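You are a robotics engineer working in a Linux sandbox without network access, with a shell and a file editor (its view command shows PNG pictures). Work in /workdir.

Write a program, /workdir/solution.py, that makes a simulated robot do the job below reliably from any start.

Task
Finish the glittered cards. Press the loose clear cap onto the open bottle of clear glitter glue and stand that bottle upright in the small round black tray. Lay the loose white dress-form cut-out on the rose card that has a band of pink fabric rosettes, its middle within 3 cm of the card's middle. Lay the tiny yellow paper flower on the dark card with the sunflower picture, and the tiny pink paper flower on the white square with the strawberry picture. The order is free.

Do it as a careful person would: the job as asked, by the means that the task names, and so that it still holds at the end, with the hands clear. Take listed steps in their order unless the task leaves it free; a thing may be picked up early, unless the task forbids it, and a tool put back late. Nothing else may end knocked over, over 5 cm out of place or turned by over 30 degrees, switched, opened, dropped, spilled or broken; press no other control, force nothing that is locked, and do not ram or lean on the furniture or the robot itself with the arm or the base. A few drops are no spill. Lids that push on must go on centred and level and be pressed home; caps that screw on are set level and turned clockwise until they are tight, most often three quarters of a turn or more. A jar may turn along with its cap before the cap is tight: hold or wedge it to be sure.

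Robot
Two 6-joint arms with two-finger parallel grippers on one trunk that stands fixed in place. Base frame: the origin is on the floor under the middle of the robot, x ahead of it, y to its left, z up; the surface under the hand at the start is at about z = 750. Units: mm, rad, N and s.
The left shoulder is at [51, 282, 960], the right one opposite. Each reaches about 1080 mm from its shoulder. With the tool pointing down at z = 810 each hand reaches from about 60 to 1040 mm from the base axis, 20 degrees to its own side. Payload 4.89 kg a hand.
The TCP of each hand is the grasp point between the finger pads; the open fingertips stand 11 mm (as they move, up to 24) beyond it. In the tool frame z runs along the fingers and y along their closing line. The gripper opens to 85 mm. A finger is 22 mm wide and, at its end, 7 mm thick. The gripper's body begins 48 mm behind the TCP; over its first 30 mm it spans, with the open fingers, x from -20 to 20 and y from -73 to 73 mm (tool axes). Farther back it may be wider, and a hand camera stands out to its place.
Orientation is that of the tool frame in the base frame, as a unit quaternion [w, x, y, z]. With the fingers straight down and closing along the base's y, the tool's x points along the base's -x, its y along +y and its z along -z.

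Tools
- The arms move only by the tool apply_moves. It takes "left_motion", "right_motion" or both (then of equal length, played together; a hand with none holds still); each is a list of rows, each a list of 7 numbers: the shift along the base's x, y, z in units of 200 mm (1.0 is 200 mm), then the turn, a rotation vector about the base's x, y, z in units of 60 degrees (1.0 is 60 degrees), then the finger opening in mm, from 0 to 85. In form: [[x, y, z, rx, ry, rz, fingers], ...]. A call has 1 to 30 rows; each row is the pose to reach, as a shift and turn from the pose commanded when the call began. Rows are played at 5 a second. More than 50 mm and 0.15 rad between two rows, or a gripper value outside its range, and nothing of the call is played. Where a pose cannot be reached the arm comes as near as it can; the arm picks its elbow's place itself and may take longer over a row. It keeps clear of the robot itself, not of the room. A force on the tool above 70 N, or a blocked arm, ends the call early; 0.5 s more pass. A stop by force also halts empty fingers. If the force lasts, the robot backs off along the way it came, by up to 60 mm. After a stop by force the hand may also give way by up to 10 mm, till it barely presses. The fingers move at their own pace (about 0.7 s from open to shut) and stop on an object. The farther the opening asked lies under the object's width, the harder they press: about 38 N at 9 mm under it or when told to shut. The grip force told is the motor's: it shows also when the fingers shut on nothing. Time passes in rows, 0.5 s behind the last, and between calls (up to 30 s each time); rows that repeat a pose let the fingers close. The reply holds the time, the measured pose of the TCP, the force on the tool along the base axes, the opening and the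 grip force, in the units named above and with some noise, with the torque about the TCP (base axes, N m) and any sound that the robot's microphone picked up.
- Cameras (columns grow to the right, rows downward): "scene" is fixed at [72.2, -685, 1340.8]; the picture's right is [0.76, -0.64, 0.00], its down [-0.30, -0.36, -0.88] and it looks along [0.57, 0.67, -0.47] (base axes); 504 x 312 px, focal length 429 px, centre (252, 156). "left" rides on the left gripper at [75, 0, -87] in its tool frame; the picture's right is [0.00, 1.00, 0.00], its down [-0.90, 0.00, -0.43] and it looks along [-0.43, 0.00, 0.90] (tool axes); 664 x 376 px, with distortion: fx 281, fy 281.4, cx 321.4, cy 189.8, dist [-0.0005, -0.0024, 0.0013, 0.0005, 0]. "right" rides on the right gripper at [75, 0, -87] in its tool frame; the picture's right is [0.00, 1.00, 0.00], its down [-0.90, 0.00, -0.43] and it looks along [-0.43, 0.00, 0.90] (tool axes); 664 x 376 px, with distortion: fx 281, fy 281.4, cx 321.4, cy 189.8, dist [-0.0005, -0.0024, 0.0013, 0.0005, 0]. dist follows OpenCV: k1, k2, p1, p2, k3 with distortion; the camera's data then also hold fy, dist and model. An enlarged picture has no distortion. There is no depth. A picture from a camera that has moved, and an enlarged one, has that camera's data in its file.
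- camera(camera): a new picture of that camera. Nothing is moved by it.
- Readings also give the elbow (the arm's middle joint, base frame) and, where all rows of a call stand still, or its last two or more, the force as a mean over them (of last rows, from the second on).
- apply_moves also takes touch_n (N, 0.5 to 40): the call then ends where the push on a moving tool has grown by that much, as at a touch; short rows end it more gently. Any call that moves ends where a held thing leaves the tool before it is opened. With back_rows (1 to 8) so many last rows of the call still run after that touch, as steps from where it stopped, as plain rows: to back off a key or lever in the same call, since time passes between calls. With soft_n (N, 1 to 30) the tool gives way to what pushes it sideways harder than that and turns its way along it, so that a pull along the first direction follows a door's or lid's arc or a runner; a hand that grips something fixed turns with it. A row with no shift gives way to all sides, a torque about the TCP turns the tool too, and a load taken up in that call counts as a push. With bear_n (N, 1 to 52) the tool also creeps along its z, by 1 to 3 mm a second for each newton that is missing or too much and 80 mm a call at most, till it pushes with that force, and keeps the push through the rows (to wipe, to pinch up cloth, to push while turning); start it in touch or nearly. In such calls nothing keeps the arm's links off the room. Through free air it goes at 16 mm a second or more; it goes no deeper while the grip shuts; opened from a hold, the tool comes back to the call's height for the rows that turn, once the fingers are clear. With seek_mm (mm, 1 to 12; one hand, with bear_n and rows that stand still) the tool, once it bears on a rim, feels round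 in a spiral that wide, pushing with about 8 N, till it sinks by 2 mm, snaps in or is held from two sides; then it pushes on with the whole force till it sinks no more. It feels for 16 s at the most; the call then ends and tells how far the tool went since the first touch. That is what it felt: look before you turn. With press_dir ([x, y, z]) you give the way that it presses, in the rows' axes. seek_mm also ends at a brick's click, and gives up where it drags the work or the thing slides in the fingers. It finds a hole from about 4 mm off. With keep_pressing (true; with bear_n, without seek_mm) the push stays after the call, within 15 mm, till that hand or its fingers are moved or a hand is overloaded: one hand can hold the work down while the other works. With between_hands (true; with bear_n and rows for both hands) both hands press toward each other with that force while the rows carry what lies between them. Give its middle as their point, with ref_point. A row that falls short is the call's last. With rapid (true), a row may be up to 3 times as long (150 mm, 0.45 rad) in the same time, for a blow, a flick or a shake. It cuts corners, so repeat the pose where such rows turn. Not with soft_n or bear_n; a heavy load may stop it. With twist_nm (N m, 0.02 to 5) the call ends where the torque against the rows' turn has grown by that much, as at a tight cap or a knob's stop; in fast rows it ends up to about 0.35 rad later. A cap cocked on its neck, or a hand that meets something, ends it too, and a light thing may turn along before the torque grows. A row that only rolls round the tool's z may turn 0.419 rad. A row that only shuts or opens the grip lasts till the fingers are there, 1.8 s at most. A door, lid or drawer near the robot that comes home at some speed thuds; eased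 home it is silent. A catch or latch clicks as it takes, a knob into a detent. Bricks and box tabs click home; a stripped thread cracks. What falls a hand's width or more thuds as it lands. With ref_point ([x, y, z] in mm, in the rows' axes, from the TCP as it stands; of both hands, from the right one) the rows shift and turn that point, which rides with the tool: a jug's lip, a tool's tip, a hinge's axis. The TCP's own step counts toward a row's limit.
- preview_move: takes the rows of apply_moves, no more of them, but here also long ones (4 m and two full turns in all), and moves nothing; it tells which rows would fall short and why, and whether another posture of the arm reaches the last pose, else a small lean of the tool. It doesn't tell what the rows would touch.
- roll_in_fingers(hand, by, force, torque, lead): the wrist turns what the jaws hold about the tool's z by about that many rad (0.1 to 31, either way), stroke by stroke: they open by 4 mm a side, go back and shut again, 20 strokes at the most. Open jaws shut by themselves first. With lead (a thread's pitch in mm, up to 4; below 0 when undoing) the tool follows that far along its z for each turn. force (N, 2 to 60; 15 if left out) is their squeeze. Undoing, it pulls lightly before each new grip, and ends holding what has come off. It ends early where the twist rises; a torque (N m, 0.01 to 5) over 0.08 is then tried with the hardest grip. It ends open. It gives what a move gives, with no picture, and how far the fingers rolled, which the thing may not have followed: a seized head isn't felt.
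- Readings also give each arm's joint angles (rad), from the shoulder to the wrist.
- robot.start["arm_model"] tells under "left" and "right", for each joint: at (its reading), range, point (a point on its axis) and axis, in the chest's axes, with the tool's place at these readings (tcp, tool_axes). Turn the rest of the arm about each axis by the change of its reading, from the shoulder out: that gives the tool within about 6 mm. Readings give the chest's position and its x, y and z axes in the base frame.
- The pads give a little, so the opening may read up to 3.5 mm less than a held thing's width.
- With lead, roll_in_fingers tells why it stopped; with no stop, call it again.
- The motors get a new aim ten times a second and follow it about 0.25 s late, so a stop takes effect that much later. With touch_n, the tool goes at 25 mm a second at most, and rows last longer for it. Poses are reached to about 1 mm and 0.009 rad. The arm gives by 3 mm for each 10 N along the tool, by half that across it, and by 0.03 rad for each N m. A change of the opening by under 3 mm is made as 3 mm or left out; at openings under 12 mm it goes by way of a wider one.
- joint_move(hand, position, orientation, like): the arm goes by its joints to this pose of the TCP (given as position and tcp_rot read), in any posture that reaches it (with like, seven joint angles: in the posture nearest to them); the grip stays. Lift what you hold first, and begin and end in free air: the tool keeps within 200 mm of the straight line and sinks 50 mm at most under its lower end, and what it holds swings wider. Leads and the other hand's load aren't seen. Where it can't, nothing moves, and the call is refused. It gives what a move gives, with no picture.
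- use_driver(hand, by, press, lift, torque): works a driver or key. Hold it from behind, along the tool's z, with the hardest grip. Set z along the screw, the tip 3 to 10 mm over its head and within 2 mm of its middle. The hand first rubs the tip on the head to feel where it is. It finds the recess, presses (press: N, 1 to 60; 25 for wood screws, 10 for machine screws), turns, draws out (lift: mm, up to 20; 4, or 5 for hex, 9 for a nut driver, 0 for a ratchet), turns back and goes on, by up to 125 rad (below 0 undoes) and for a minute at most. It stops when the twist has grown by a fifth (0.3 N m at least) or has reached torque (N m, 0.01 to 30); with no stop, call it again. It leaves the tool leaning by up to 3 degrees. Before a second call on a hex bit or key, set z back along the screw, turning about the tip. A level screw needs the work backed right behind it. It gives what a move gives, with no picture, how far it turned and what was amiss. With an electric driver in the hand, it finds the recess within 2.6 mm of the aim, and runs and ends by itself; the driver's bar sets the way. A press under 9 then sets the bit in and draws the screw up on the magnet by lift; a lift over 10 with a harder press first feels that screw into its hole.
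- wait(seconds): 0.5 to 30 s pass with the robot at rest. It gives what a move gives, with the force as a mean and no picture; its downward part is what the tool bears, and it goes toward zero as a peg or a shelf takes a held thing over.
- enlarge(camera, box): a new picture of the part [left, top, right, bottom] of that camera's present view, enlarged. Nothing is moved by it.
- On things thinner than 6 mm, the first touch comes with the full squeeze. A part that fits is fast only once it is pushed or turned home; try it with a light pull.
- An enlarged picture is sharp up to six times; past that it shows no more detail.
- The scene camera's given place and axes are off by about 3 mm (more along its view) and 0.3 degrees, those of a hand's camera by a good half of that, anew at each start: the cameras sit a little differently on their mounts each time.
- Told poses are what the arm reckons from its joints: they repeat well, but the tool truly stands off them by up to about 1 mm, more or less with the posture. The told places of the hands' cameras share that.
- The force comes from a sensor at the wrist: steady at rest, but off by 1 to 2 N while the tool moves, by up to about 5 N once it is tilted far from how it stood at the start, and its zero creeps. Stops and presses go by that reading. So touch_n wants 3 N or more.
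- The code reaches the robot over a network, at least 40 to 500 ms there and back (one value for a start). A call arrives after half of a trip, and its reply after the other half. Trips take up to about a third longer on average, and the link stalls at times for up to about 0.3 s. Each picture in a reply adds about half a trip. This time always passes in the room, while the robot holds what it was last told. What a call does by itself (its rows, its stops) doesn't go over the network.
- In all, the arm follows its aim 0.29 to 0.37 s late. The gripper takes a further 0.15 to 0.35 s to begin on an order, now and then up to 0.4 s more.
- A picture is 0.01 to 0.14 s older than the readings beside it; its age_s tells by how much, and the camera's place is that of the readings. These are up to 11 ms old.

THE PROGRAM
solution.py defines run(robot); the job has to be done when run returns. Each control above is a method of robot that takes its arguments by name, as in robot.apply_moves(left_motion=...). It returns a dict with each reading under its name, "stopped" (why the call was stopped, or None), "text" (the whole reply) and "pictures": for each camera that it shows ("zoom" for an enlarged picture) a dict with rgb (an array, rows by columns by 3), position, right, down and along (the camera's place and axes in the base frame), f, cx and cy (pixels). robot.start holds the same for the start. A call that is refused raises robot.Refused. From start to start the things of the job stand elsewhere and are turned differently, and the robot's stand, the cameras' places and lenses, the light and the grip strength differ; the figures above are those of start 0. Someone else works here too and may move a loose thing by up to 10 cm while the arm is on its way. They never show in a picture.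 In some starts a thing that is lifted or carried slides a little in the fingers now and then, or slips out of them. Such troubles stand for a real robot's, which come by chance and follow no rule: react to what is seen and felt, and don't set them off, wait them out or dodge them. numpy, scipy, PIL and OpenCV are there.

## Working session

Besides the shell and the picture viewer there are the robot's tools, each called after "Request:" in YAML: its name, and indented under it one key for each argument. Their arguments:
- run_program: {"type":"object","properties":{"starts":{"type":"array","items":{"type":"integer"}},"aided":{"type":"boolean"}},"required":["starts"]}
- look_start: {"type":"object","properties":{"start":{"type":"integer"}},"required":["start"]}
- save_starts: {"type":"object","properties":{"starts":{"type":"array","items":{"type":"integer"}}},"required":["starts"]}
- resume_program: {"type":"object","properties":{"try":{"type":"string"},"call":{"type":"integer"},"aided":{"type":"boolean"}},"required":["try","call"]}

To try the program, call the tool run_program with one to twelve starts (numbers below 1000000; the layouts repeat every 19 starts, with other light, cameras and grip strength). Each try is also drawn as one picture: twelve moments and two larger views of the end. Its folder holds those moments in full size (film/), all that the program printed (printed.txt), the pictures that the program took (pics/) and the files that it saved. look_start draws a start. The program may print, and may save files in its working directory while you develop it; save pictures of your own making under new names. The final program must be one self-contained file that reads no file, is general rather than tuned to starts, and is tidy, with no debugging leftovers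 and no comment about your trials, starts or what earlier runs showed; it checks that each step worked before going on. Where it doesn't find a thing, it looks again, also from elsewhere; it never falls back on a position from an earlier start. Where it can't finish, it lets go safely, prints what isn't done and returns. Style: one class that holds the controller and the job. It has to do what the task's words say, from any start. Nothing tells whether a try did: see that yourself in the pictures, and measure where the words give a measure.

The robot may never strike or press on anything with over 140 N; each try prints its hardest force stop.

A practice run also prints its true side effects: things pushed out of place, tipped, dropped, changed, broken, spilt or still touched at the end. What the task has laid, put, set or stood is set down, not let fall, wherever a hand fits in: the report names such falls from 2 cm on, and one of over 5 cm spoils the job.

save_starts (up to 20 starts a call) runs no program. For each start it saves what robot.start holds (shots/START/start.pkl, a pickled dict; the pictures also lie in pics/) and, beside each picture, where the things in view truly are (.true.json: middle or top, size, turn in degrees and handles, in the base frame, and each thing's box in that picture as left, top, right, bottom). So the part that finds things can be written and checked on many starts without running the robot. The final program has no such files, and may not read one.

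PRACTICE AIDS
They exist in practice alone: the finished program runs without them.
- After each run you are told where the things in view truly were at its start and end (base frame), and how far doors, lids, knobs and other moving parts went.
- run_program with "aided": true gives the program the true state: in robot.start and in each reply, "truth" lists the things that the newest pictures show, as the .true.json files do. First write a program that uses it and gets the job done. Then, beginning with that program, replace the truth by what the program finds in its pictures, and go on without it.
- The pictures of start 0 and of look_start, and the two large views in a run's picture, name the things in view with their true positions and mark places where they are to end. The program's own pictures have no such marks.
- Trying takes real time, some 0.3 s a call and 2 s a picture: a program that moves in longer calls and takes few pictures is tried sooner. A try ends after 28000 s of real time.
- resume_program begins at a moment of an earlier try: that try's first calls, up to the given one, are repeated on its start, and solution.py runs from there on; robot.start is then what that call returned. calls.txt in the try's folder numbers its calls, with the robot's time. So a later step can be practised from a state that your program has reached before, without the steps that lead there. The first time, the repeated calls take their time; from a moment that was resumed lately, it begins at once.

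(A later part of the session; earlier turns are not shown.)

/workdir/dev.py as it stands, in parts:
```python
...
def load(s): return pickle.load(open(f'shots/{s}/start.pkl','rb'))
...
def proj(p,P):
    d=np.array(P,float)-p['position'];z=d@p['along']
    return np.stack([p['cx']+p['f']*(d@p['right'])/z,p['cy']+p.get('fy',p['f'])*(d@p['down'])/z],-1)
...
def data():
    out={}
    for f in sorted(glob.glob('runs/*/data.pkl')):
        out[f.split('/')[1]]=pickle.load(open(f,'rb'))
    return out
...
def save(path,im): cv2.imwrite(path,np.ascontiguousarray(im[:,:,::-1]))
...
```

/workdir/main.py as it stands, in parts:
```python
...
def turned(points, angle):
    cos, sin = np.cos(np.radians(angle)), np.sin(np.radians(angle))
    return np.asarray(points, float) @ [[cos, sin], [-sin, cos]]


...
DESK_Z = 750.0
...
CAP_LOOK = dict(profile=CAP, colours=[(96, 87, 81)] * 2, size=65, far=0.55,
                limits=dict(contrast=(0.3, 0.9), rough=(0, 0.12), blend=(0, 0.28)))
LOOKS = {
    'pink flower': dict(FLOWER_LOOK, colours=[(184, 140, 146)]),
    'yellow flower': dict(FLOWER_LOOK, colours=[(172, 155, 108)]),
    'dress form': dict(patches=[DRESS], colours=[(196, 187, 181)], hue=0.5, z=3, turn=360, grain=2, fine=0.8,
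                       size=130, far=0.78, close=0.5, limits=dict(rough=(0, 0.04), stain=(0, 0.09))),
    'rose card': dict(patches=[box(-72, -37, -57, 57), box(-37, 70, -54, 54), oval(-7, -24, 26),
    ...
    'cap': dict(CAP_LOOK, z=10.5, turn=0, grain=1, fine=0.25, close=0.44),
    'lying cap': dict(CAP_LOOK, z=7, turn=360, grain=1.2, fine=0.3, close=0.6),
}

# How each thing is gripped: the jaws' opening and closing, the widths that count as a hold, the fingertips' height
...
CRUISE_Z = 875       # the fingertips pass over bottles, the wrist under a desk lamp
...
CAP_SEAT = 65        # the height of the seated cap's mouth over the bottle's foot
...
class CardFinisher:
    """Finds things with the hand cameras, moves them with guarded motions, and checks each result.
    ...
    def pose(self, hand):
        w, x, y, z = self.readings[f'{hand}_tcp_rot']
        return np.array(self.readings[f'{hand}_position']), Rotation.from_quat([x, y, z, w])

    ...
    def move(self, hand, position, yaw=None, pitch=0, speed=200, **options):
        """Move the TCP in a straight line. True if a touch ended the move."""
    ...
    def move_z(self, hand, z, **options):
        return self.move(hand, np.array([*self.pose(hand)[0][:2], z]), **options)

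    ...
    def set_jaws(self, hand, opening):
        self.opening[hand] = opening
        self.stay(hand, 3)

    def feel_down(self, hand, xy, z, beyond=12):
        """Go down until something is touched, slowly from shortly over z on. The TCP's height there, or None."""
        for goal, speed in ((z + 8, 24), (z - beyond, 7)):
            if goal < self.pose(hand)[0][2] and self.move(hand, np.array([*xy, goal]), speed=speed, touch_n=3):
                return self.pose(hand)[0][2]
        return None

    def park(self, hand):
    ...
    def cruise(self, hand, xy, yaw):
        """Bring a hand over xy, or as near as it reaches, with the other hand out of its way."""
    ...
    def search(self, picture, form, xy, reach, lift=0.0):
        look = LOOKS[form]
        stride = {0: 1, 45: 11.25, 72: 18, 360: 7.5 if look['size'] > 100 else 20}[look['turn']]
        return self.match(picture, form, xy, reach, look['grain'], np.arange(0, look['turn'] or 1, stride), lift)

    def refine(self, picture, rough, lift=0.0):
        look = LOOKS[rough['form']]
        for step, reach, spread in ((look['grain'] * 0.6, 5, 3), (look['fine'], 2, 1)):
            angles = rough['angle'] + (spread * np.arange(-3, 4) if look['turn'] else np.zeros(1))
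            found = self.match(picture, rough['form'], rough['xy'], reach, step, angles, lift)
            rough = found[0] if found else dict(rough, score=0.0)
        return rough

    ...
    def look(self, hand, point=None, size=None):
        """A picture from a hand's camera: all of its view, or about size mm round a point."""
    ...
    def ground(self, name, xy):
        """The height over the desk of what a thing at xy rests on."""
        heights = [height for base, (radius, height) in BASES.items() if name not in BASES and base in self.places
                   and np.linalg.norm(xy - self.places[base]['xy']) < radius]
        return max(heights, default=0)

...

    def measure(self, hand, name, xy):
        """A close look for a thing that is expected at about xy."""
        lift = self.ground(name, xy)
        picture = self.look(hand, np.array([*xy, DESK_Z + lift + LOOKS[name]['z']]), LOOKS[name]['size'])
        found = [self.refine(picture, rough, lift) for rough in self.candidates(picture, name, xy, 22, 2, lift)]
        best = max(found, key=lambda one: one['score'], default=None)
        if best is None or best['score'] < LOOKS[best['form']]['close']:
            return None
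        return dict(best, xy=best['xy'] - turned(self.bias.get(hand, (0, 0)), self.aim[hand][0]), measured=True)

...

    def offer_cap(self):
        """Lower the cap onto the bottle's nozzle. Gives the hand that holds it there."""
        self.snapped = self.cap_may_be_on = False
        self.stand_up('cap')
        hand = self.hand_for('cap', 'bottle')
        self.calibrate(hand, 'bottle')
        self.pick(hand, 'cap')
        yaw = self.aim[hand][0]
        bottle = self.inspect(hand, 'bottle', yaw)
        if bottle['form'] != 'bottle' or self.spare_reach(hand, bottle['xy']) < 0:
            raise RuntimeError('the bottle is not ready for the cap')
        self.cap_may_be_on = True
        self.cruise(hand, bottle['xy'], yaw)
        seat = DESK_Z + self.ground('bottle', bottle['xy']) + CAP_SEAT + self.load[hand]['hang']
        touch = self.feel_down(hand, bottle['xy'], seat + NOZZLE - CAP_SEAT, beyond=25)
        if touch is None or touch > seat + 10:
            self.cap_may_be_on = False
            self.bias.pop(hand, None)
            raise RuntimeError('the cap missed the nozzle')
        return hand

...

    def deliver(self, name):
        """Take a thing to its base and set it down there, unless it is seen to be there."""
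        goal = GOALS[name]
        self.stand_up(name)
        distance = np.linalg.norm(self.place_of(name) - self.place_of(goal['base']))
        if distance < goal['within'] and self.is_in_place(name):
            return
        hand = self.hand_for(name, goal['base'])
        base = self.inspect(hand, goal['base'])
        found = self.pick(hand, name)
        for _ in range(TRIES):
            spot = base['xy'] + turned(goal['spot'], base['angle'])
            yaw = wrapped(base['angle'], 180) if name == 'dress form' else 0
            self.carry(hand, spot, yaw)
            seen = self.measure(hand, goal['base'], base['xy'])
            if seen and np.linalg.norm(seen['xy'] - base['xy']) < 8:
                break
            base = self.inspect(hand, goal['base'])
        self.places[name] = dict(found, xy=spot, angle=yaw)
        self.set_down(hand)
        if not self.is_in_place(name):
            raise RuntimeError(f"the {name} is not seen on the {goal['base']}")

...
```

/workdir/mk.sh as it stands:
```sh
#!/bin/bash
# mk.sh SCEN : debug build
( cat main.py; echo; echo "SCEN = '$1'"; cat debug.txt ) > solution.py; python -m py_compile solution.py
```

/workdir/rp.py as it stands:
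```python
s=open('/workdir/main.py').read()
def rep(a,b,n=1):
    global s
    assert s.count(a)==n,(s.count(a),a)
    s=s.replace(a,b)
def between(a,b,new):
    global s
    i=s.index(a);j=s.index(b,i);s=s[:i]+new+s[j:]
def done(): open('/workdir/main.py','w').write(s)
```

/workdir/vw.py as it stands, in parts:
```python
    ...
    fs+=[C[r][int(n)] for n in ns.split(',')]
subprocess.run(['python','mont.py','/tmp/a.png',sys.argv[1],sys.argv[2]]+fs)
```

```bash
cd /workdir; cat runs/020_start1/log.txt runs/020_start8/log.txt | sed 's/np.float64//g; s/in hand//; s/tilt/t/; s/was/w/; s/  */ /g' | sort -s -k1,2 | cut -c1-80
```

```text
(3, 1) (12.0, 33.3) 12.0 [4.6 0.8] 13.8 t 4 w [0.9 1. ]
(3, 1) (12.4, 38.3) 12.4 [ 1.9 -0.9] 10.8 t 5 w [1.1 0.6]
(3, 1) (12.4, 35.7) 12.4 [0.5 0.3] 13.0 t 3 w [ 0.1 -0.4]
(3, 1) (14.0, 36.7) 14.0 [-0.3 1.5] 13.2 t 5 w [ 0.2 -1.2]
(3, 1) (12.0, 35.5) 12.0 [2.4 0.6] 15.0 t 3 w [-0.3 -0.6]
(3, 1) (12.0, 35.5) 12.0 [-3.9 -0. ] 14.9 t 2 w [-1.3 -0.9]
(3, 1) (12.0, 34.1) 12.0 [2.4 0.1] 15.0 t 1 w [ 0.2 -0.8]
(3, 1) (13.6, 34.9) 13.6 [-0.2 -1.6] 11.3 t 6 w [-1.2 0.6]
(3, 1) (12.4, 30.5) 12.4 [ 0.2 -0.1] 13.5 t 3 w [-0.3 -0.4]
(3, 1) (13.9, 34.8) 13.9 [0.1 0.9] 13.5 t 5 w [-0.1 -0.9]
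(3, 1) (13.9, 34.8) 13.9 [ 0.6 -1. ] 12.9 t 1 w [0.9 1.2]
(3, 1) (13.3, 32.9) 13.3 [-0.2 0.1] 11.5 t 3 w [-0.1 0.7]
(3, 1) (12.4, 29.3) 12.4 [ 1.6 -1.2] 13.8 t 5 w [0.8 1.1]
(3, 1) (13.6, 35.1) 13.6 [1.2 0.3] 13.7 t 5 w [ 0.6 -1. ]
(3, 3) (12.0, 31.5) 12.0 [-1.3 0. ] 15.2 t 5 w [-1.1 0.7]
(3, 3) (12.0, 32.2) 12.0 [1.5 0.3] 15.4 t 3 w [-0.3 -0.6]
(3, 3) (12.0, 32.6) 12.0 [-1.8 1.1] 15.9 t 5 w [-0.8 -0.8]
(3, 3) (13.6, 41.0) 13.6 [1.8 0.8] 15.1 t 5 w [ 1.3 -0.6]
(3, 3) (11.5, 36.2) 11.5 [ 2.2 -0.1] 16.7 t 1 w [-0.5 -0.6]
(3, 3) (12.0, 32.0) 12.0 [0.9 0.7] 14.2 t 5 w [ 0.7 -1.5]
(3, 3) (11.5, 33.0) 11.5 [6.4 0.2] 17.2 t 2 w [-0.7 0.2]
(3, 3) (13.6, 41.8) 13.6 [1.4 1.2] 13.9 t 6 w [ 0.6 -0.7]
(3, 3) (12.1, 30.2) 12.1 [ 0.2 -1.1] 15.2 t 5 w [-0.8 0.2]
(3, 3) (13.3, 34.8) 13.3 [ 0.1 -1. ] 15.3 t 4 w [0.5 0.8]
(3, 3) (12.1, 28.0) 12.1 [ 2.3 -1.4] 15.0 t 5 w [1.1 1.7]
(3, 3) (12.8, 28.4) 12.8 [-4. -0.8] 16.2 t 1 w [-0.9 -0.3]
(3, 3) (12.8, 28.5) 12.8 [ 0.8 -0.9] 17.0 t 0 w [ 0.4 -0.8]
(3, 3) (13.6, 31.9) 13.6 [-0.4 0.2] 15.6 t 5 w [-0.7 -1.2]
(3, 3) (12.1, 26.6) 12.1 [ 2. -0.5] 16.4 t 3 w [ 0.8 -0.8]
(3, 3) (13.6, 33.0) 13.6 [0.8 0.2] 15.2 t 5 w [ 0.8 -0.9]
(9, 1) (12.4, 16.3) 12.4 [-0. 0.7] 13.4 t 4 w [0.8 0.6]
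(9, 1) (12.4, 17.3) 12.4 [ 3.6 -0.1] 13.4 t 1 w [ 1. -0.4]
(9, 1) (12.0, 17.6) 12.0 [-5.2 0.6] 13.7 t 1 w [-0.1 1.3]
(9, 1) (14.5, 26.5) 14.5 [-0.9 -0.1] 11.4 t 1 w [-0.4 1.8]
(9, 1) (12.0, 17.7) 12.0 [-1.9 -1. ] 13.4 t 5 w [-1. 0.1]
(9, 1) (12.0, 17.7) 12.0 [-3.6 0.3] 14.1 t 1 w [1.4 0.6]
(9, 1) (12.0, 18.1) 12.0 [-0.5 -0. ] 14.5 t 2 w [ 0.7 -1.3]
(9, 1) (13.9, 20.6) 13.9 [2.4 0.5] 12.9 t 5 w [1.6 0.6]
(9, 1) (12.4, 20.2) 12.4 [ 1. -0.8] 12.6 t 4 w [0.8 0.4]
(9, 1) (12.4, 20.0) 12.4 [-2.2 -2. ] 13.1 t 7 w [-1. 1.3]
(9, 1) (12.4, 20.0) 12.4 [-0.6 -1. ] 12.4 t 1 w [-0.8 0.6]
(9, 1) (12.4, 19.8) 12.4 [1.1 0.7] 13.6 t 5 w [ 1.1 -1. ]
(9, 1) (12.4, 19.6) 12.4 [ 0.4 -1.1] 13.3 t 3 w [0.1 0.9]
(9, 1) (12.1, 20.2) 12.1 [-0.1 0.5] 14.0 t 4 w [-0.3 -0.3]
(9, 3) (13.6, 25.7) 13.6 [-1.8 1.3] 15.4 t 5 w [-0.7 -1.3]
(9, 3) (11.5, 19.0) 11.5 [ 1.9 -0.3] 15.0 t 1 w [ 1.1 -0.9]
(9, 3) (12.0, 17.6) 12.0 [1. 0.9] 15.3 t 5 w [ 1.2 -0.6]
(9, 3) (11.5, 17.6) 11.5 [-3. 0.4] 16.8 t 0 w [-0.2 -0.5]
(9, 3) (11.5, 19.3) 11.5 [-0.7 0.2] 15.2 t 4 w [-0.4 0.9]
(9, 3) (11.5, 18.8) 11.5 [-1. -0.5] 15.8 t 5 w [-0.7 1.2]
(9, 3) (12.0, 17.2) 12.0 [-1.2 -0.6] 14.8 t 5 w [-0.6 -1.5]
(9, 3) (13.6, 24.5) 13.6 [-0.4 -0.8] 15.0 t 6 w [-1.2 0. ]
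(9, 3) (13.9, 20.4) 13.9 [-0.3 -1.3] 14.0 t 6 w [-0.1 0.9]
(9, 3) (12.1, 19.6) 12.1 [-4.4 -0.6] 16.2 t 1 w [1.2 0.6]
(9, 3) (12.1, 15.4) 12.1 [-0.6 -1.2] 15.2 t 4 w [-0.7 0.5]
(9, 3) (13.9, 19.6) 13.9 [1.2 0.6] 14.0 t 6 w [0.5 0.1]
(9, 3) (12.1, 15.6) 12.1 [-1.9 -1.6] 14.9 t 4 w [-0.5 1.2]
(9, 3) (13.3, 17.7) 13.3 [-1.1 -1.1] 15.8 t 4 w [-1.1 -0.3]
(9, 3) (13.9, 17.5) 13.9 [0.3 0.9] 14.7 t 6 w [ 0.3 -1.1]
(9, 3) (13.3, 17.7) 13.3 [ 0.2 -1. ] 15.6 t 4 w [0.3 0.1]
```

```bash
cd /workdir; cat > exp3.txt <<'EOF'

import pickle
class Exp(CardFinisher):
    def true(self):
        t=[t for t in self.readings.get('truth') or [] if 'glue cap' in t['name'] and np.linalg.norm(np.array(t['centre'][:2])-self.home)<150]
        return (np.array(t[0]['centre']), t[0]['yaw'], t[0]['tilt']) if t else None
    def work(self):
        out=[]; rng=np.random.default_rng(int(self.robot.start['right_position'][2]*10)); h='right'
        self.park('left')
        c=[np.array(t['top']) for t in self.robot.start['truth'] if 'paint tray' in t['name']][0]+[-384,-367,0]
        home=self.home=c[:2].copy()
        self.opening[h]=30
        self.cruise(h,home,0)
        for i in range(N):
            yaw=rng.uniform(-30,30)
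            xy=c[:2]+turned((rng.uniform(-4,4),rng.uniform(-1,1)),yaw)
            self.move(h,np.array([*xy,800]),yaw)
            self.move(h,np.array([*xy,776.5+rng.uniform(-.4,.4)]),yaw,speed=60)
            z=self.pose(h)[0][2]
            try:
                self.set_jaws(h,3)
                for up in (0,12,98)[:2+(i%3==0)]:
                    if up: self.move_z(h,z+up,speed=100)
                    t1=self.true(); p=self.pose(h)[0]
                    out.append(dict(self.look(h,p-(0,0,15),45),tcp=p,yaw=yaw,true=t1,up=up,z=z))
                    pickle.dump(out,open('data.pkl','wb'))
                self.move(h,np.array([*home,z+12]),yaw)
                self.move_z(h,z,speed=30)
            except RuntimeError as err:
                print(i,'err',str(err)[-70:])
            self.set_jaws(h,30)
            self.move_z(h,800,speed=60)
            c,a,t=self.true()
            if t>10: print('dead',c,t); break
def run(robot): Exp(robot).work()
EOF
(cat main.py; echo "N=9"; cat exp3.txt) > solution.py; python -m py_compile solution.py
```

```text
(no output)
```

Request:
run_program:
  starts: [1,8,11]
  aided: true

```text
start 1: the program ran to its end; ended at 111 s after 99 calls; force stops 0; side effects: none; picture: runs/021_start1/film.png
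truly, at the start (base frame, mm): glitter glue bottle middle [356.0, -245.0, 791.0], turned -5.0 degrees; paint tray top [784.0, 267.0, 757.0], turned -90.0 degrees; chipboard dress form middle [438.0, 180.0, 752.0], turned -90.0 degrees; paper flower middle [480.0, 80.0, 753.0], turned -90.0 degrees; sunflower card middle [658.0, 1.0, 751.0], turned -92.0 degrees; paper flower middle [380.0, 80.0, 753.0], turned -90.0 degrees; strawberry card topper middle [776.0, -84.0, 750.0], turned -100.0 degrees; chiffon rosette middle [508.0, -231.0, 755.0]; blush rosette middle [722.0, 340.0, 786.0]; chiffon rosette middle [516.0, -170.0, 755.0]; left trim rosette middle [661.0, 149.0, 760.0]; paper pad middle [564.0, 346.0, 752.0], turned -110.0 degrees; powder jar lid middle [728.0, 330.0, 776.0], turned -90.0 degrees; chipboard tag middle [710.0, 276.0, 756.0], turned -90.0 degrees; card kit pack middle [612.0, 371.0, 756.0], turned -110.0 degrees; chipboard ring middle [725.0, 263.0, 756.0], turned -90.0 degrees
truly, at the end (base frame, mm): glitter glue bottle middle [356.0, -245.0, 791.0], turned -5.0 degrees; paint tray top [784.0, 267.0, 757.0], turned -90.0 degrees; chipboard dress form middle [438.0, 180.0, 752.0], turned -90.0 degrees; paper flower middle [480.0, 80.0, 753.0], turned -90.0 degrees; sunflower card middle [658.0, 1.0, 751.0], turned -92.0 degrees; paper flower middle [380.0, 80.0, 753.0], turned -90.0 degrees; strawberry card topper middle [776.0, -84.0, 750.0], turned -100.0 degrees; glitter glue cap middle [399.0, -100.0, 760.0], turned -140.0 degrees; chiffon rosette middle [516.0, -170.0, 755.0]; chiffon rosette middle [508.0, -231.0, 755.0]; sealed kraft envelope middle [659.0, -11.0, 750.0], turned -92.0 degrees; old card front middle [605.0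, -315.0, 750.0], turned -94.0 degrees; coloured pencil middle [678.0, -221.0, 753.0], turned -168.0 degrees; right trim rosette middle [683.0, 75.0, 762.0]; middle trim rosette middle [671.0, 113.0, 761.0]; card strip middle [555.0, 615.0, 750.0], turned -86.0 degrees
truly, parts that move: punch lever turns from 0 (shut) to 20 (open) degrees: -0 at the start, -0 to -0 on the way, -0 at the end

start 8: the program ran to its end; ended at 111 s after 99 calls; force stops 0; side effects: none; picture: runs/021_start8/film.png
truly, at the start (base frame, mm): glitter glue bottle middle [312.0, -228.0, 791.0], turned -91.0 degrees; paint tray top [834.0, 217.0, 757.0], turned -90.0 degrees; chipboard dress form middle [488.0, 130.0, 752.0], turned -90.0 degrees; rose card middle [775.0, 78.0, 758.0], turned -74.0 degrees; paper flower middle [530.0, 30.0, 753.0], turned -90.0 degrees; sunflower card middle [708.0, -49.0, 751.0], turned -92.0 degrees; paper flower middle [430.0, 30.0, 753.0], turned -90.0 degrees; strawberry card topper middle [826.0, -134.0, 750.0], turned -100.0 degrees; old card front middle [655.0, -365.0, 750.0], turned -94.0 degrees; glitter glue cap middle [850.0, -335.0, 826.0], turned -102.0 degrees; glitter glue cap middle [838.0, -275.0, 826.0], turned -102.0 degrees; chiffon rosette middle [558.0, -281.0, 755.0]; coloured pencil middle [728.0, -271.0, 753.0], turned -168.0 degrees; card blank middle [720.0, -485.0, 750.0], turned -87.0 degrees; chiffon rosette middle [566.0, -220.0, 755.0]; glitter glue bottle middle [850.0, -335.0, 791.0], turned -102.0 degrees
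truly, at the end (base frame, mm): glitter glue bottle middle [312.0, -228.0, 791.0], turned -91.0 degrees; paint tray top [834.0, 217.0, 757.0], turned -90.0 degrees; chipboard dress form middle [488.0, 130.0, 752.0], turned -90.0 degrees; paper flower middle [530.0, 30.0, 753.0], turned -90.0 degrees; sunflower card middle [708.0, -49.0, 751.0], turned -92.0 degrees; paper flower middle [430.0, 30.0, 753.0], turned -90.0 degrees; strawberry card topper middle [826.0, -134.0, 750.0], turned -100.0 degrees; glitter glue cap middle [452.0, -152.0, 760.0], turned -89.0 degrees; chiffon rosette middle [566.0, -220.0, 755.0]; chiffon rosette middle [558.0, -281.0, 755.0]; sealed kraft envelope middle [709.0, -61.0, 750.0], turned -92.0 degrees; old card front middle [655.0, -365.0, 750.0], turned -94.0 degrees; coloured pencil middle [728.0, -271.0, 753.0], turned -168.0 degrees; right trim rosette middle [733.0, 25.0, 762.0]; middle trim rosette middle [721.0, 63.0, 761.0]; left trim rosette middle [711.0, 99.0, 760.0]

start 11: the program ran to its end; ended at 122 s after 99 calls; force stops 0; side effects: none; picture: runs/021_start11/film.png
truly, at the start (base frame, mm): glitter glue bottle middle [349.0, -202.0, 791.0], turned 176.0 degrees; paint tray top [784.0, 267.0, 757.0], turned -90.0 degrees; chipboard dress form middle [438.0, 180.0, 752.0], turned -90.0 degrees; rose card middle [726.0, 128.0, 758.0], turned -74.0 degrees; paper flower middle [480.0, 80.0, 753.0], turned -90.0 degrees; sunflower card middle [658.0, 1.0, 751.0], turned -92.0 degrees; paper flower middle [380.0, 80.0, 753.0], turned -90.0 degrees; strawberry card topper middle [776.0, -84.0, 750.0], turned -100.0 degrees; glitter glue cap middle [788.0, -225.0, 826.0], turned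 -102.0 degrees; glitter glue cap middle [800.0, -285.0, 826.0], turned -102.0 degrees; old card front middle [605.0, -315.0, 750.0], turned -94.0 degrees; coloured pencil middle [678.0, -221.0, 753.0], turned -168.0 degrees; chiffon rosette middle [508.0, -231.0, 755.0]; chiffon rosette middle [516.0, -170.0, 755.0]; glitter glue bottle middle [788.0, -225.0, 791.0], turned -102.0 degrees; glitter glue bottle middle [800.0, -285.0, 791.0], turned -102.0 degrees
truly, at the end (base frame, mm): glitter glue bottle middle [349.0, -202.0, 791.0], turned 176.0 degrees; paint tray top [784.0, 267.0, 757.0], turned -90.0 degrees; chipboard dress form middle [438.0, 180.0, 752.0], turned -90.0 degrees; paper flower middle [480.0, 80.0, 753.0], turned -90.0 degrees; sunflower card middle [658.0, 1.0, 751.0], turned -92.0 degrees; strawberry card topper middle [776.0, -84.0, 750.0], turned -100.0 degrees; glitter glue cap middle [396.0, -98.0, 760.0], turned -139.0 degrees; chiffon rosette middle [516.0, -170.0, 755.0]; chiffon rosette middle [508.0, -231.0, 755.0]; sealed kraft envelope middle [659.0, -11.0, 750.0], turned -92.0 degrees; old card front middle [605.0, -315.0, 750.0], turned -94.0 degrees; coloured pencil middle [678.0, -221.0, 753.0], turned -168.0 degrees; right trim rosette middle [683.0, 75.0, 762.0]; middle trim rosette middle [671.0, 113.0, 761.0]; card strip middle [555.0, 615.0, 750.0], turned -86.0 degrees; left trim rosette middle [661.0, 149.0, 760.0]
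```

```bash
cd /workdir; cat > ev8.py <<'EOF'
from dev import *
from main import turned
ims=[]
for r,idx in (('021_start1',(0,1,2,3,4,5)),('021_start8',(0,1,2,3,4,5))):
    D=pickle.load(open(f'runs/{r}/data.pkl','rb'))
    for i in idx:
        p=D[i]; im=p['rgb'].copy(); h,w=im.shape[:2]
        c=p['true'][0]; uv=proj(p,[c+(0,0,10.5),c,c-(0,0,10.5)])
        for u in uv: cv2.circle(im,tuple(int(x) for x in u),3,(255,0,0),-1)
        im=im[:,w//2-130:w//2+130].copy()
        cv2.putText(im,'%d %s'%(p['up'],np.round(turned(c[:2]-p['tcp'][:2],-p['yaw']),1)),(5,15),0,0.5,(0,255,0),1)
        ims.append(im)
print(ims[0].shape)
save('/tmp/a.png',cv2.resize(np.vstack([np.hstack(ims[:6]),np.hstack(ims[6:])]),None,fx=.75,fy=.75,interpolation=cv2.INTER_AREA))
EOF
python ev8.py
```

```text
(377, 260, 3)
```

View /tmp/a.png

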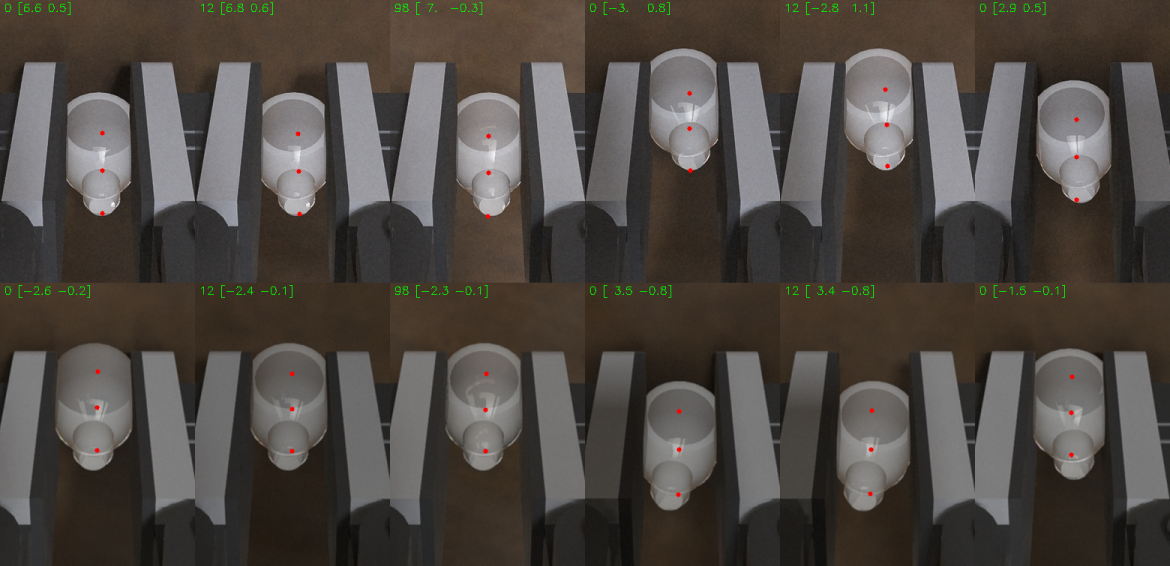

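```bash
cd /workdir; cat probe.py; cat > ev9.py <<'EOF'
from dev import *
import main
from main import *
v=CardFinisher.__new__(CardFinisher); v.places={}
for lim,col in (({},(130,128,126)),):
  LOOKS['held cap']=dict(LOOKS['cap'],colours=[col]*2,limits=lim)
  for r in ('021_start1','021_start8','021_start11'):
    out=[]
    for p in pickle.load(open(f'runs/{r}/data.pkl','rb')):
        if p['up']==12: continue
        p['load']=None
        lift=p['tcp'][2]-p['z']
        F=v.search(p,'held cap',p['tcp'][:2],9,lift); f=v.refine(p,F[0],lift)
        out.append('%s %.2f'%(np.round(turned(f['xy']-p['true'][0][:2],-p['yaw']),1),f['score']))
    print(r,' '.join(out))
EOF
python ev9.py
```

```text
s=open('/workdir/main.py').read()
s=s.replace("        miss += sum(max(0, low","        self.info = dict(values, miss=miss*10)\n        miss += sum(max(0, low")
s=s.replace("                    score = fits[p, q]","                    self.info = {}\n                    score = fits[p, q]").replace("angle=angle, score=score","angle=angle, score=score, edge=fits[p, q] / shown, **self.info")
exec(s)
v=CardFinisher.__new__(CardFinisher);v.places={}
F_=['score','edge','miss','contrast','rough','blend','stain']
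def row(f): return '%-14s %s %4.0f '%(f.get('form'),np.round(f.get('xy',0),1),f.get('angle',0))+' '.join('%s %.2f'%(k[:4],f.get(k,0)) for k in F_)
021_start1 [-1.3 -0.2] 0.87 [-1.6  0.9] 0.82 [-0.9 -0. ] 0.84 [-0.7  0.1] 0.88 [-0.6 -0.6] 0.90 [-0.7 -0.7] 0.89 [-1.2  0.8] 0.81 [-0.3  0.1] 0.87 [-1.1 -0.4] 0.83 [-1.6 -0.9] 0.85 [-1.3 -1.2] 0.88 [-0.1 -0.4] 0.88
021_start8 [ 1.9 -1. ] 0.87 [ 1.1 -0.6] 0.87 [ 1.8 -0.6] 0.84 [ 1.5 -1. ] 0.67 [ 1.6 -0.1] 0.83 [2.4 0.1] 0.79 [ 2.1 -0.3] 0.91 [0.8 0. ] 0.86 [ 1.7 -0.3] 0.85 [1.6 0.2] 0.88 [1.5 0.1] 0.79 [ 1.8 -0.3] 0.85Traceback (most recent call last):
  File "/workdir/ev9.py", line 14, in <module>
    out.append('%s %.2f'%(np.round(turned(f['xy']-p['true'][0][:2],-p['yaw']),1),f['score']))
                                                  ~~~~~~~~~^^^
TypeError: 'NoneType' object is not subscriptable
```

```bash
cd /workdir; python - <<'EOF'
from rp import *
rep("""    'lying cap': dict(CAP_LOOK, z=7, turn=360, grain=1.2, fine=0.3, close=0.6),
""","""    'lying cap': dict(CAP_LOOK, z=7, turn=360, grain=1.2, fine=0.3, close=0.6),
    'held cap': dict(CAP_LOOK, z=10.5, turn=0, grain=1, fine=0.25, close=0.55, colours=[(130, 128, 126)] * 2, limits={}),
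""")
between("    def measure(self, hand, name, xy):","        found = [self.refine",'''    def measure(self, hand, name, xy, held=0.0):
        """A close look for a thing that is expected at about xy: resting, or held that far over the desk."""
        lift = held or self.ground(name, xy)
        picture = self.look(hand, np.array([*xy, DESK_Z + lift + LOOKS[name]['z']]), LOOKS[name]['size'])
        if held:
            picture['load'] = None
''')
rep('''    def offer_cap(self):
''','''    def cap_offset(self, hand):
        """How far the cap is seen to have rolled along the pads, as a shift in the base frame."""
        position, along = self.pose(hand)[0], turned((1, 0), self.aim[hand][0])
        seen = self.measure(hand, 'held cap', position[:2], held=position[2] - DESK_Z - self.load[hand]['hang'])
        return along * (np.clip((seen['xy'] - position[:2]) @ along, -8, 8) if seen else 0)

    def offer_cap(self):
''')
rep("""        seat = DESK_Z + self.ground('bottle', bottle['xy']) + CAP_SEAT + self.load[hand]['hang']
        touch = self.feel_down(hand, bottle['xy'], seat""","""        xy = bottle['xy'] - self.cap_offset(hand)
        self.move(hand, np.array([*xy, CRUISE_Z - 5]), speed=40)
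        seat = DESK_Z + self.ground('bottle', xy) + CAP_SEAT + self.load[hand]['hang']
        touch = self.feel_down(hand, xy, seat""")
done()
s=open('debug.txt').read()
s=s.replace("def measure(self, hand, name, xy):","def measure(self, hand, name, xy, **k):").replace("super().measure(hand, name, xy)","super().measure(hand, name, xy, **k)")
s=s.replace('''    def deliver(self, name):
        if name == 'dress form' and''','''    def cap_offset(self, hand):
        o = super().cap_offset(hand); self.log('OFFSET', o)
        for mm in (3, 4, 5, 6, 8, 12):
            if self.once('miss%d' % mm): return o + turned((mm, 0), self.rng.uniform(0, 360))
        return o
    def stay(self, hand, rows, **o):
        super().stay(hand, rows, **o)
        if o.get('bear_n') == 24 and 'deaf' in self.todo or o.get('bear_n') == 36 and self.once('deaf'): self.snapped = False
    def jaw_yaw(self, name):
        return super().jaw_yaw(name) + (self.rng.uniform(-20, 20) if name == 'cap' and self.places[name]['form'] == 'cap' and 'capyaw' in self.todo else 0)
    def deliver(self, name):
        if name == 'dress form' and''')
open('debug.txt','w').write(s)
EOF
./mk.sh "miss6,capyaw,short"
```

```text
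(no output)
```

Request:
run_program:
  starts: [17,18,8]
  aided: true

```text
start 17: the program ran to its end; ended at 208 s after 100 calls; force stops 0; side effects: none; picture: runs/022_start17/film.png
truly, at the start (base frame, mm): glitter glue bottle middle [330.0, -367.0, 791.0], turned -32.0 degrees; paint tray top [834.0, 67.0, 757.0], turned -90.0 degrees; chipboard dress form middle [488.0, -20.0, 752.0], turned -90.0 degrees; paper flower middle [530.0, -120.0, 753.0], turned -90.0 degrees; sunflower card middle [708.0, -199.0, 751.0], turned -92.0 degrees; paper flower middle [430.0, -120.0, 753.0], turned -90.0 degrees; strawberry card topper middle [826.0, -284.0, 750.0], turned -100.0 degrees; paper pad middle [614.0, 146.0, 752.0], turned -109.0 degrees; left trim rosette middle [711.0, -51.0, 760.0]; card kit pack middle [662.0, 171.0, 756.0], turned -109.0 degrees; middle trim rosette middle [721.0, -87.0, 761.0]; chiffon rosette middle [567.0, -370.0, 755.0]; glitter glue cap middle [450.0, -300.0, 760.0], turned -90.0 degrees; chiffon rosette middle [558.0, -431.0, 755.0]; chipboard tag middle [760.0, 77.0, 756.0], turned -90.0 degrees; blush rosette middle [772.0, 140.0, 786.0]
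truly, at the end (base frame, mm): glitter glue bottle middle [833.0, 68.0, 798.0], turned -31.0 degrees; paint tray top [834.0, 67.0, 757.0], turned -90.0 degrees; chipboard dress form middle [488.0, -20.0, 752.0], turned -90.0 degrees; rose card middle [775.0, -72.0, 758.0], turned -74.0 degrees; paper flower middle [530.0, -120.0, 753.0], turned -90.0 degrees; sunflower card middle [708.0, -199.0, 751.0], turned -92.0 degrees; paper flower middle [430.0, -120.0, 753.0], turned -90.0 degrees; strawberry card topper middle [826.0, -284.0, 750.0], turned -100.0 degrees; glitter glue cap middle [833.0, 68.0, 832.0], turned -42.0 degrees; paint tray middle [834.0, 67.0, 761.0], turned -90.0 degrees; control key middle [893.0, 24.0, 770.0], slid to -0.0 (shut 0.0, open 3.0); glitter pot lid middle [837.0, 138.0, 771.0], turned -90.0 degrees; fn key middle [893.0, -1.0, 770.0], slid to -0.0 (shut 0.0, open 3.0); shift key middle [913.0, 15.0, 770.0], slid to -0.0 (shut 0.0, open 3.0); silver glitter pot middle [837.0, 138.0, 761.0], turned -90.0 degrees; powder jar lid middle [778.0, 130.0, 776.0], turned -90.0 degrees
truly, parts that move: punch lever turns from 0 (shut) to 20 (open) degrees: -0 at the start, -0 to -0 on the way, -0 at the end; punch ram slides from 0 (shut) to 16 (open) mm: -0 at the start, -0 to -0 on the way, -0 at the end; front flap turns from 0 (shut) to 175 (open) degrees: -0 at the start, -0 to -0 on the way, -0 at the end; control key slides from 0 (shut) to 3 (open) mm: -0 at the start, -0 to -0 on the way, -0 at the end; fn key slides from 0 (shut) to 3 (open) mm: -0 at the start, -0 to -0 on the way, -0 at the end; shift key slides from 0 (shut) to 3 (open) mm: -0 at the start, -0 to -0 on the way, -0 at the end; scale on key slides from 0 (shut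) to 1 (open) mm: -0 at the start, -0 to -0 on the way, -0 at the end; caps lock key slides from 0 (shut) to 3 (open) mm: -0 at the start, -0 to -0 on the way, -0 at the end
Setback: the cap missed the nozzle.

start 18: the program ran to its end; ended at 213 s after 84 calls; force stops 0; side effects: none; picture: runs/022_start18/film.png
truly, at the start (base frame, mm): glitter glue bottle middle [284.0, -274.0, 791.0], turned 56.0 degrees; paint tray top [784.0, 117.0, 757.0], turned -90.0 degrees; chipboard dress form middle [438.0, 30.0, 752.0], turned -90.0 degrees; paper flower middle [480.0, -70.0, 753.0], turned -90.0 degrees; sunflower card middle [658.0, -149.0, 751.0], turned -92.0 degrees; paper flower middle [380.0, -70.0, 753.0], turned -90.0 degrees; strawberry card topper middle [776.0, -234.0, 750.0], turned -100.0 degrees; chiffon rosette middle [516.0, -320.0, 755.0]; chiffon rosette middle [508.0, -381.0, 755.0]; paper pad middle [564.0, 196.0, 752.0], turned -110.0 degrees; card kit pack middle [612.0, 221.0, 756.0], turned -110.0 degrees; glitter glue cap middle [788.0, -375.0, 826.0], turned -102.0 degrees; blush rosette middle [722.0, 190.0, 786.0]; coloured pencil middle [678.0, -371.0, 753.0], turned -168.0 degrees; powder jar lid middle [728.0, 180.0, 776.0], turned -90.0 degrees; left trim rosette middle [661.0, -1.0, 760.0]
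truly, at the end (base frame, mm): glitter glue bottle middle [784.0, 117.0, 798.0], turned 60.0 degrees; paint tray top [784.0, 117.0, 757.0], turned -90.0 degrees; chipboard dress form middle [438.0, 30.0, 752.0], turned -90.0 degrees; rose card middle [725.0, -22.0, 758.0], turned -74.0 degrees; paper flower middle [480.0, -70.0, 753.0], turned -90.0 degrees; sunflower card middle [658.0, -149.0, 751.0], turned -92.0 degrees; paper flower middle [380.0, -70.0, 753.0], turned -90.0 degrees; strawberry card topper middle [776.0, -234.0, 750.0], turned -100.0 degrees; glitter glue cap middle [784.0, 117.0, 832.0], turned -102.0 degrees; paint tray middle [784.0, 117.0, 761.0], turned -90.0 degrees; control key middle [843.0, 74.0, 770.0], slid to -0.0 (shut 0.0, open 3.0); glitter pot lid middle [787.0, 188.0, 771.0], turned -90.0 degrees; shift key middle [863.0, 65.0, 770.0], slid to -0.0 (shut 0.0, open 3.0); fn key middle [843.0, 49.0, 770.0], slid to -0.0 (shut 0.0, open 3.0); silver glitter pot middle [787.0, 188.0, 761.0], turned -90.0 degrees; powder jar lid middle [728.0, 180.0, 776.0], turned -90.0 degrees
truly, parts that move: punch lever turns from 0 (shut) to 20 (open) degrees: -0 at the start, -0 to -0 on the way, -0 at the end; punch ram slides from 0 (shut) to 16 (open) mm: -0 at the start, -0 to -0 on the way, -0 at the end; control key slides from 0 (shut) to 3 (open) mm: -0 at the start, -0 to -0 on the way, -0 at the end; fn key slides from 0 (shut) to 3 (open) mm: -0 at the start, -0 to -0 on the way, -0 at the end; shift key slides from 0 (shut) to 3 (open) mm: -0 at the start, -0 to -0 on the way, -0 at the end; scale on key slides from 0 (shut) to 1 (open) mm: -0 at the start, -0 to -0 on the way, -0 at the end; front flap turns from 0 (shut) to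 175 (open) degrees: -0 at the start, -0 to -0 on the way, -0 at the end
Setback: the cap missed the nozzle.

start 8: the program ran to its end; ended at 186 s after 84 calls; force stops 0; side effects: none; picture: runs/022_start8/film.png
truly, at the start (base frame, mm): glitter glue bottle middle [312.0, -228.0, 791.0], turned -91.0 degrees; paint tray top [834.0, 217.0, 757.0], turned -90.0 degrees; chipboard dress form middle [488.0, 130.0, 752.0], turned -90.0 degrees; rose card middle [775.0, 78.0, 758.0], turned -74.0 degrees; paper flower middle [530.0, 30.0, 753.0], turned -90.0 degrees; sunflower card middle [708.0, -49.0, 751.0], turned -92.0 degrees; paper flower middle [430.0, 30.0, 753.0], turned -90.0 degrees; strawberry card topper middle [826.0, -134.0, 750.0], turned -100.0 degrees; old card front middle [655.0, -365.0, 750.0], turned -94.0 degrees; glitter glue cap middle [850.0, -335.0, 826.0], turned -102.0 degrees; glitter glue cap middle [838.0, -275.0, 826.0], turned -102.0 degrees; chiffon rosette middle [558.0, -281.0, 755.0]; coloured pencil middle [728.0, -271.0, 753.0], turned -168.0 degrees; card blank middle [720.0, -485.0, 750.0], turned -87.0 degrees; chiffon rosette middle [566.0, -220.0, 755.0]; glitter glue bottle middle [850.0, -335.0, 791.0], turned -102.0 degrees
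truly, at the end (base frame, mm): glitter glue bottle middle [833.0, 217.0, 798.0], turned -92.0 degrees; paint tray top [834.0, 217.0, 757.0], turned -90.0 degrees; chipboard dress form middle [488.0, 130.0, 752.0], turned -90.0 degrees; rose card middle [775.0, 78.0, 758.0], turned -74.0 degrees; paper flower middle [530.0, 30.0, 753.0], turned -90.0 degrees; sunflower card middle [708.0, -49.0, 751.0], turned -92.0 degrees; paper flower middle [430.0, 30.0, 753.0], turned -90.0 degrees; strawberry card topper middle [826.0, -134.0, 750.0], turned -100.0 degrees; glitter glue cap middle [833.0, 217.0, 832.0], turned -85.0 degrees; paint tray middle [834.0, 217.0, 761.0], turned -90.0 degrees; control key middle [893.0, 174.0, 770.0], slid to -0.0 (shut 0.0, open 3.0); glitter pot lid middle [837.0, 288.0, 771.0], turned -90.0 degrees; fn key middle [893.0, 149.0, 770.0], slid to -0.0 (shut 0.0, open 3.0); shift key middle [913.0, 165.0, 770.0], slid to -0.0 (shut 0.0, open 3.0); silver glitter pot middle [837.0, 288.0, 761.0], turned -90.0 degrees; powder jar lid middle [778.0, 280.0, 776.0], turned -90.0 degrees
truly, parts that move: punch lever turns from 0 (shut) to 20 (open) degrees: -0 at the start, -0 to -0 on the way, -0 at the end; punch ram slides from 0 (shut) to 16 (open) mm: -0 at the start, -0 to -0 on the way, -0 at the end; control key slides from 0 (shut) to 3 (open) mm: -0 at the start, -0 to -0 on the way, -0 at the end; fn key slides from 0 (shut) to 3 (open) mm: -0 at the start, -0 to -0 on the way, -0 at the end; shift key slides from 0 (shut) to 3 (open) mm: -0 at the start, -0 to -0 on the way, -0 at the end; front flap turns from 0 (shut) to 175 (open) degrees: -0 at the start, -0 to -0 on the way, -0 at the end
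Setback: the cap missed the nozzle.
```

```bash
cd /workdir; for s in 17 18 8; do echo == $s; grep "held cap\|OFFSET\|TRUE.*glue cap\|TROUBLE\|BIAS\|heard\|stopped\|SPOT" runs/022_start$s/log.txt | grep -v refine | awk '$1>60' | sed 's/stopped in row.*/STOP/; s/{.touch_n.: \([0-9]*\)}/t\1/; s/r glue cap/cap/; s/lue bottle/bottle/; s/^ *//; s/   */ /g' | cut -c1-120 | awk '/OFFSET/{n=7} /MEASURE/{print prev; print} n>0{print; n--} {prev=$0}'; done; ./mk.sh "miss4,deaf,capyaw,short"
```

```text
== 17
78.4 TRUE cap [333, -367, 859] -77.0 2
78.4 MEASURE held cap [330.0, -367.0] -> held cap [333.2, -368.2] 0 0.85
78.4 OFFSET [ 3.46436485 -0.93958373]
79.4 TRUE cap [335, -370, 854] -77.0 2
80.4 TRUE cap [334, -369, 851] -77.0 3
82.6 r 24 t3 [330.3, -369.2, 858.7] [-15.0, 0.0] F [-0.5, 1.0, 1.9] gap 11.6 32.4 STOP
82.6 TRUE cap [334, -370, 843] -77.0 2
82.6 TROUBLE RuntimeError('the cap missed the nozzle')
83.5 TRUE cap [334, -370, 859] -77.0 2
122.9 TRUE cap [328, -366, 861] -42.0 4
122.9 MEASURE held cap [331.0, -368.0] -> held cap [328.2, -366.6] 0 0.83
122.9 OFFSET [-2.55229576 0.37579736]
123.9 TRUE cap [328, -366, 856] -42.0 4
124.7 TRUE cap [330, -367, 852] -42.0 4
129.5 r 24 t3 [332.6, -368.0, 841.8] [-8.0, 0.0] F [-0.7, 0.3, 1.6] gap 13.5 38.0 STOP
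129.5 TRUE bottle [329, -367, 791] -32.0 1; cap [329, -367, 827] -42.0 4
131.8 r 8 {'bear_n': 24} [333.3, -368.0, 840.0] [-9.0, 0.0] F [-2.5, 0.0, 23.9] gap 13.5 37.6 ['heard: snap']
131.8 TRUE cap [330, -367, 825] -42.0 4
== 18
87.4 TRUE cap [284, -275, 860] -91.0 4
87.4 MEASURE held cap [283.0, -274.0] -> held cap [284.8, -274.2] 0 0.86
87.4 OFFSET [1.50740512 0.24039383]
89.3 TRUE cap [282, -281, 854] -91.0 5
90.4 TRUE cap [282, -281, 852] -91.0 5
93.2 r 24 t3 [281.2, -280.0, 857.7] [9.0, 0.0] F [-0.2, 0.0, 1.2] gap 13.3 25.8 STOP
93.2 TRUE cap [282, -281, 842] -91.0 4
93.2 TROUBLE RuntimeError('the cap missed the nozzle')
94.3 TRUE cap [282, -281, 859] -91.0 5
141.2 TRUE cap [287, -273, 859] -107.0 2
141.2 MEASURE held cap [284.0, -274.0] -> held cap [286.7, -271.7] 0 0.75
141.2 OFFSET [3.65523006 1.03919628]
142.9 TRUE cap [283, -274, 855] -107.0 2
144.0 TRUE cap [284, -274, 850] -107.0 2
149.0 r 24 t3 [279.9, -274.5, 842.7] [16.0, 0.0] F [0.0, 0.1, 0.9] gap 12.1 25.3 STOP
149.0 TRUE bottle [283, -274, 791] 56.0 0; cap [283, -273, 827] -106.0 3
151.6 r 8 {'bear_n': 24} [281.6, -274.2, 840.8] [16.0, 0.0] F [-1.9, -0.2, 23.4] gap 12.1 25.4 ['heard: snap']
151.6 TRUE bottle [284, -274, 791] 57.0 1; cap [285, -273, 825] -105.0 1
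== 8
79.1 TRUE cap [313, -226, 860] -90.0 6
79.1 MEASURE held cap [313.0, -227.0] -> held cap [314.3, -226.1] 0 0.71
79.1 OFFSET [ 1.61069808 -0.01611387]
80.2 TRUE cap [312, -220, 854] -90.0 7
81.1 TRUE cap [313, -221, 852] -90.0 6
83.7 r 24 t3 [312.2, -221.3, 857.2] [-1.0, 0.0] F [1.0, 0.2, 1.0] gap 13.6 34.8 STOP
83.7 TRUE cap [312, -221, 842] -90.0 7
83.7 TROUBLE RuntimeError('the cap missed the nozzle')
84.7 TRUE cap [312, -221, 859] -90.0 7
127.1 TRUE cap [310, -228, 860] -84.0 1
127.1 MEASURE held cap [312.0, -227.0] -> held cap [312.2, -226.9] 0 0.78
127.1 OFFSET [0.35850646 0.11532525]
128.2 TRUE cap [310, -228, 855] -84.0 1
129.1 TRUE cap [310, -229, 853] -84.0 1
133.9 r 24 t3 [311.1, -227.2, 841.6] [18.0, 0.0] F [0.7, 0.1, 0.2] gap 13.6 30.4 STOP
133.9 TRUE bottle [309, -229, 791] -91.0 1; cap [309, -228, 827] -84.0 1
136.2 r 8 {'bear_n': 24} [312.5, -227.1, 839.7] [18.0, 0.0] F [-1.9, -1.2, 23.4] gap 13.6 30.3 ['heard: snap']
136.2 TRUE bottle [310, -228, 791] -92.0 1; cap [311, -228, 825] -85.0 1
```

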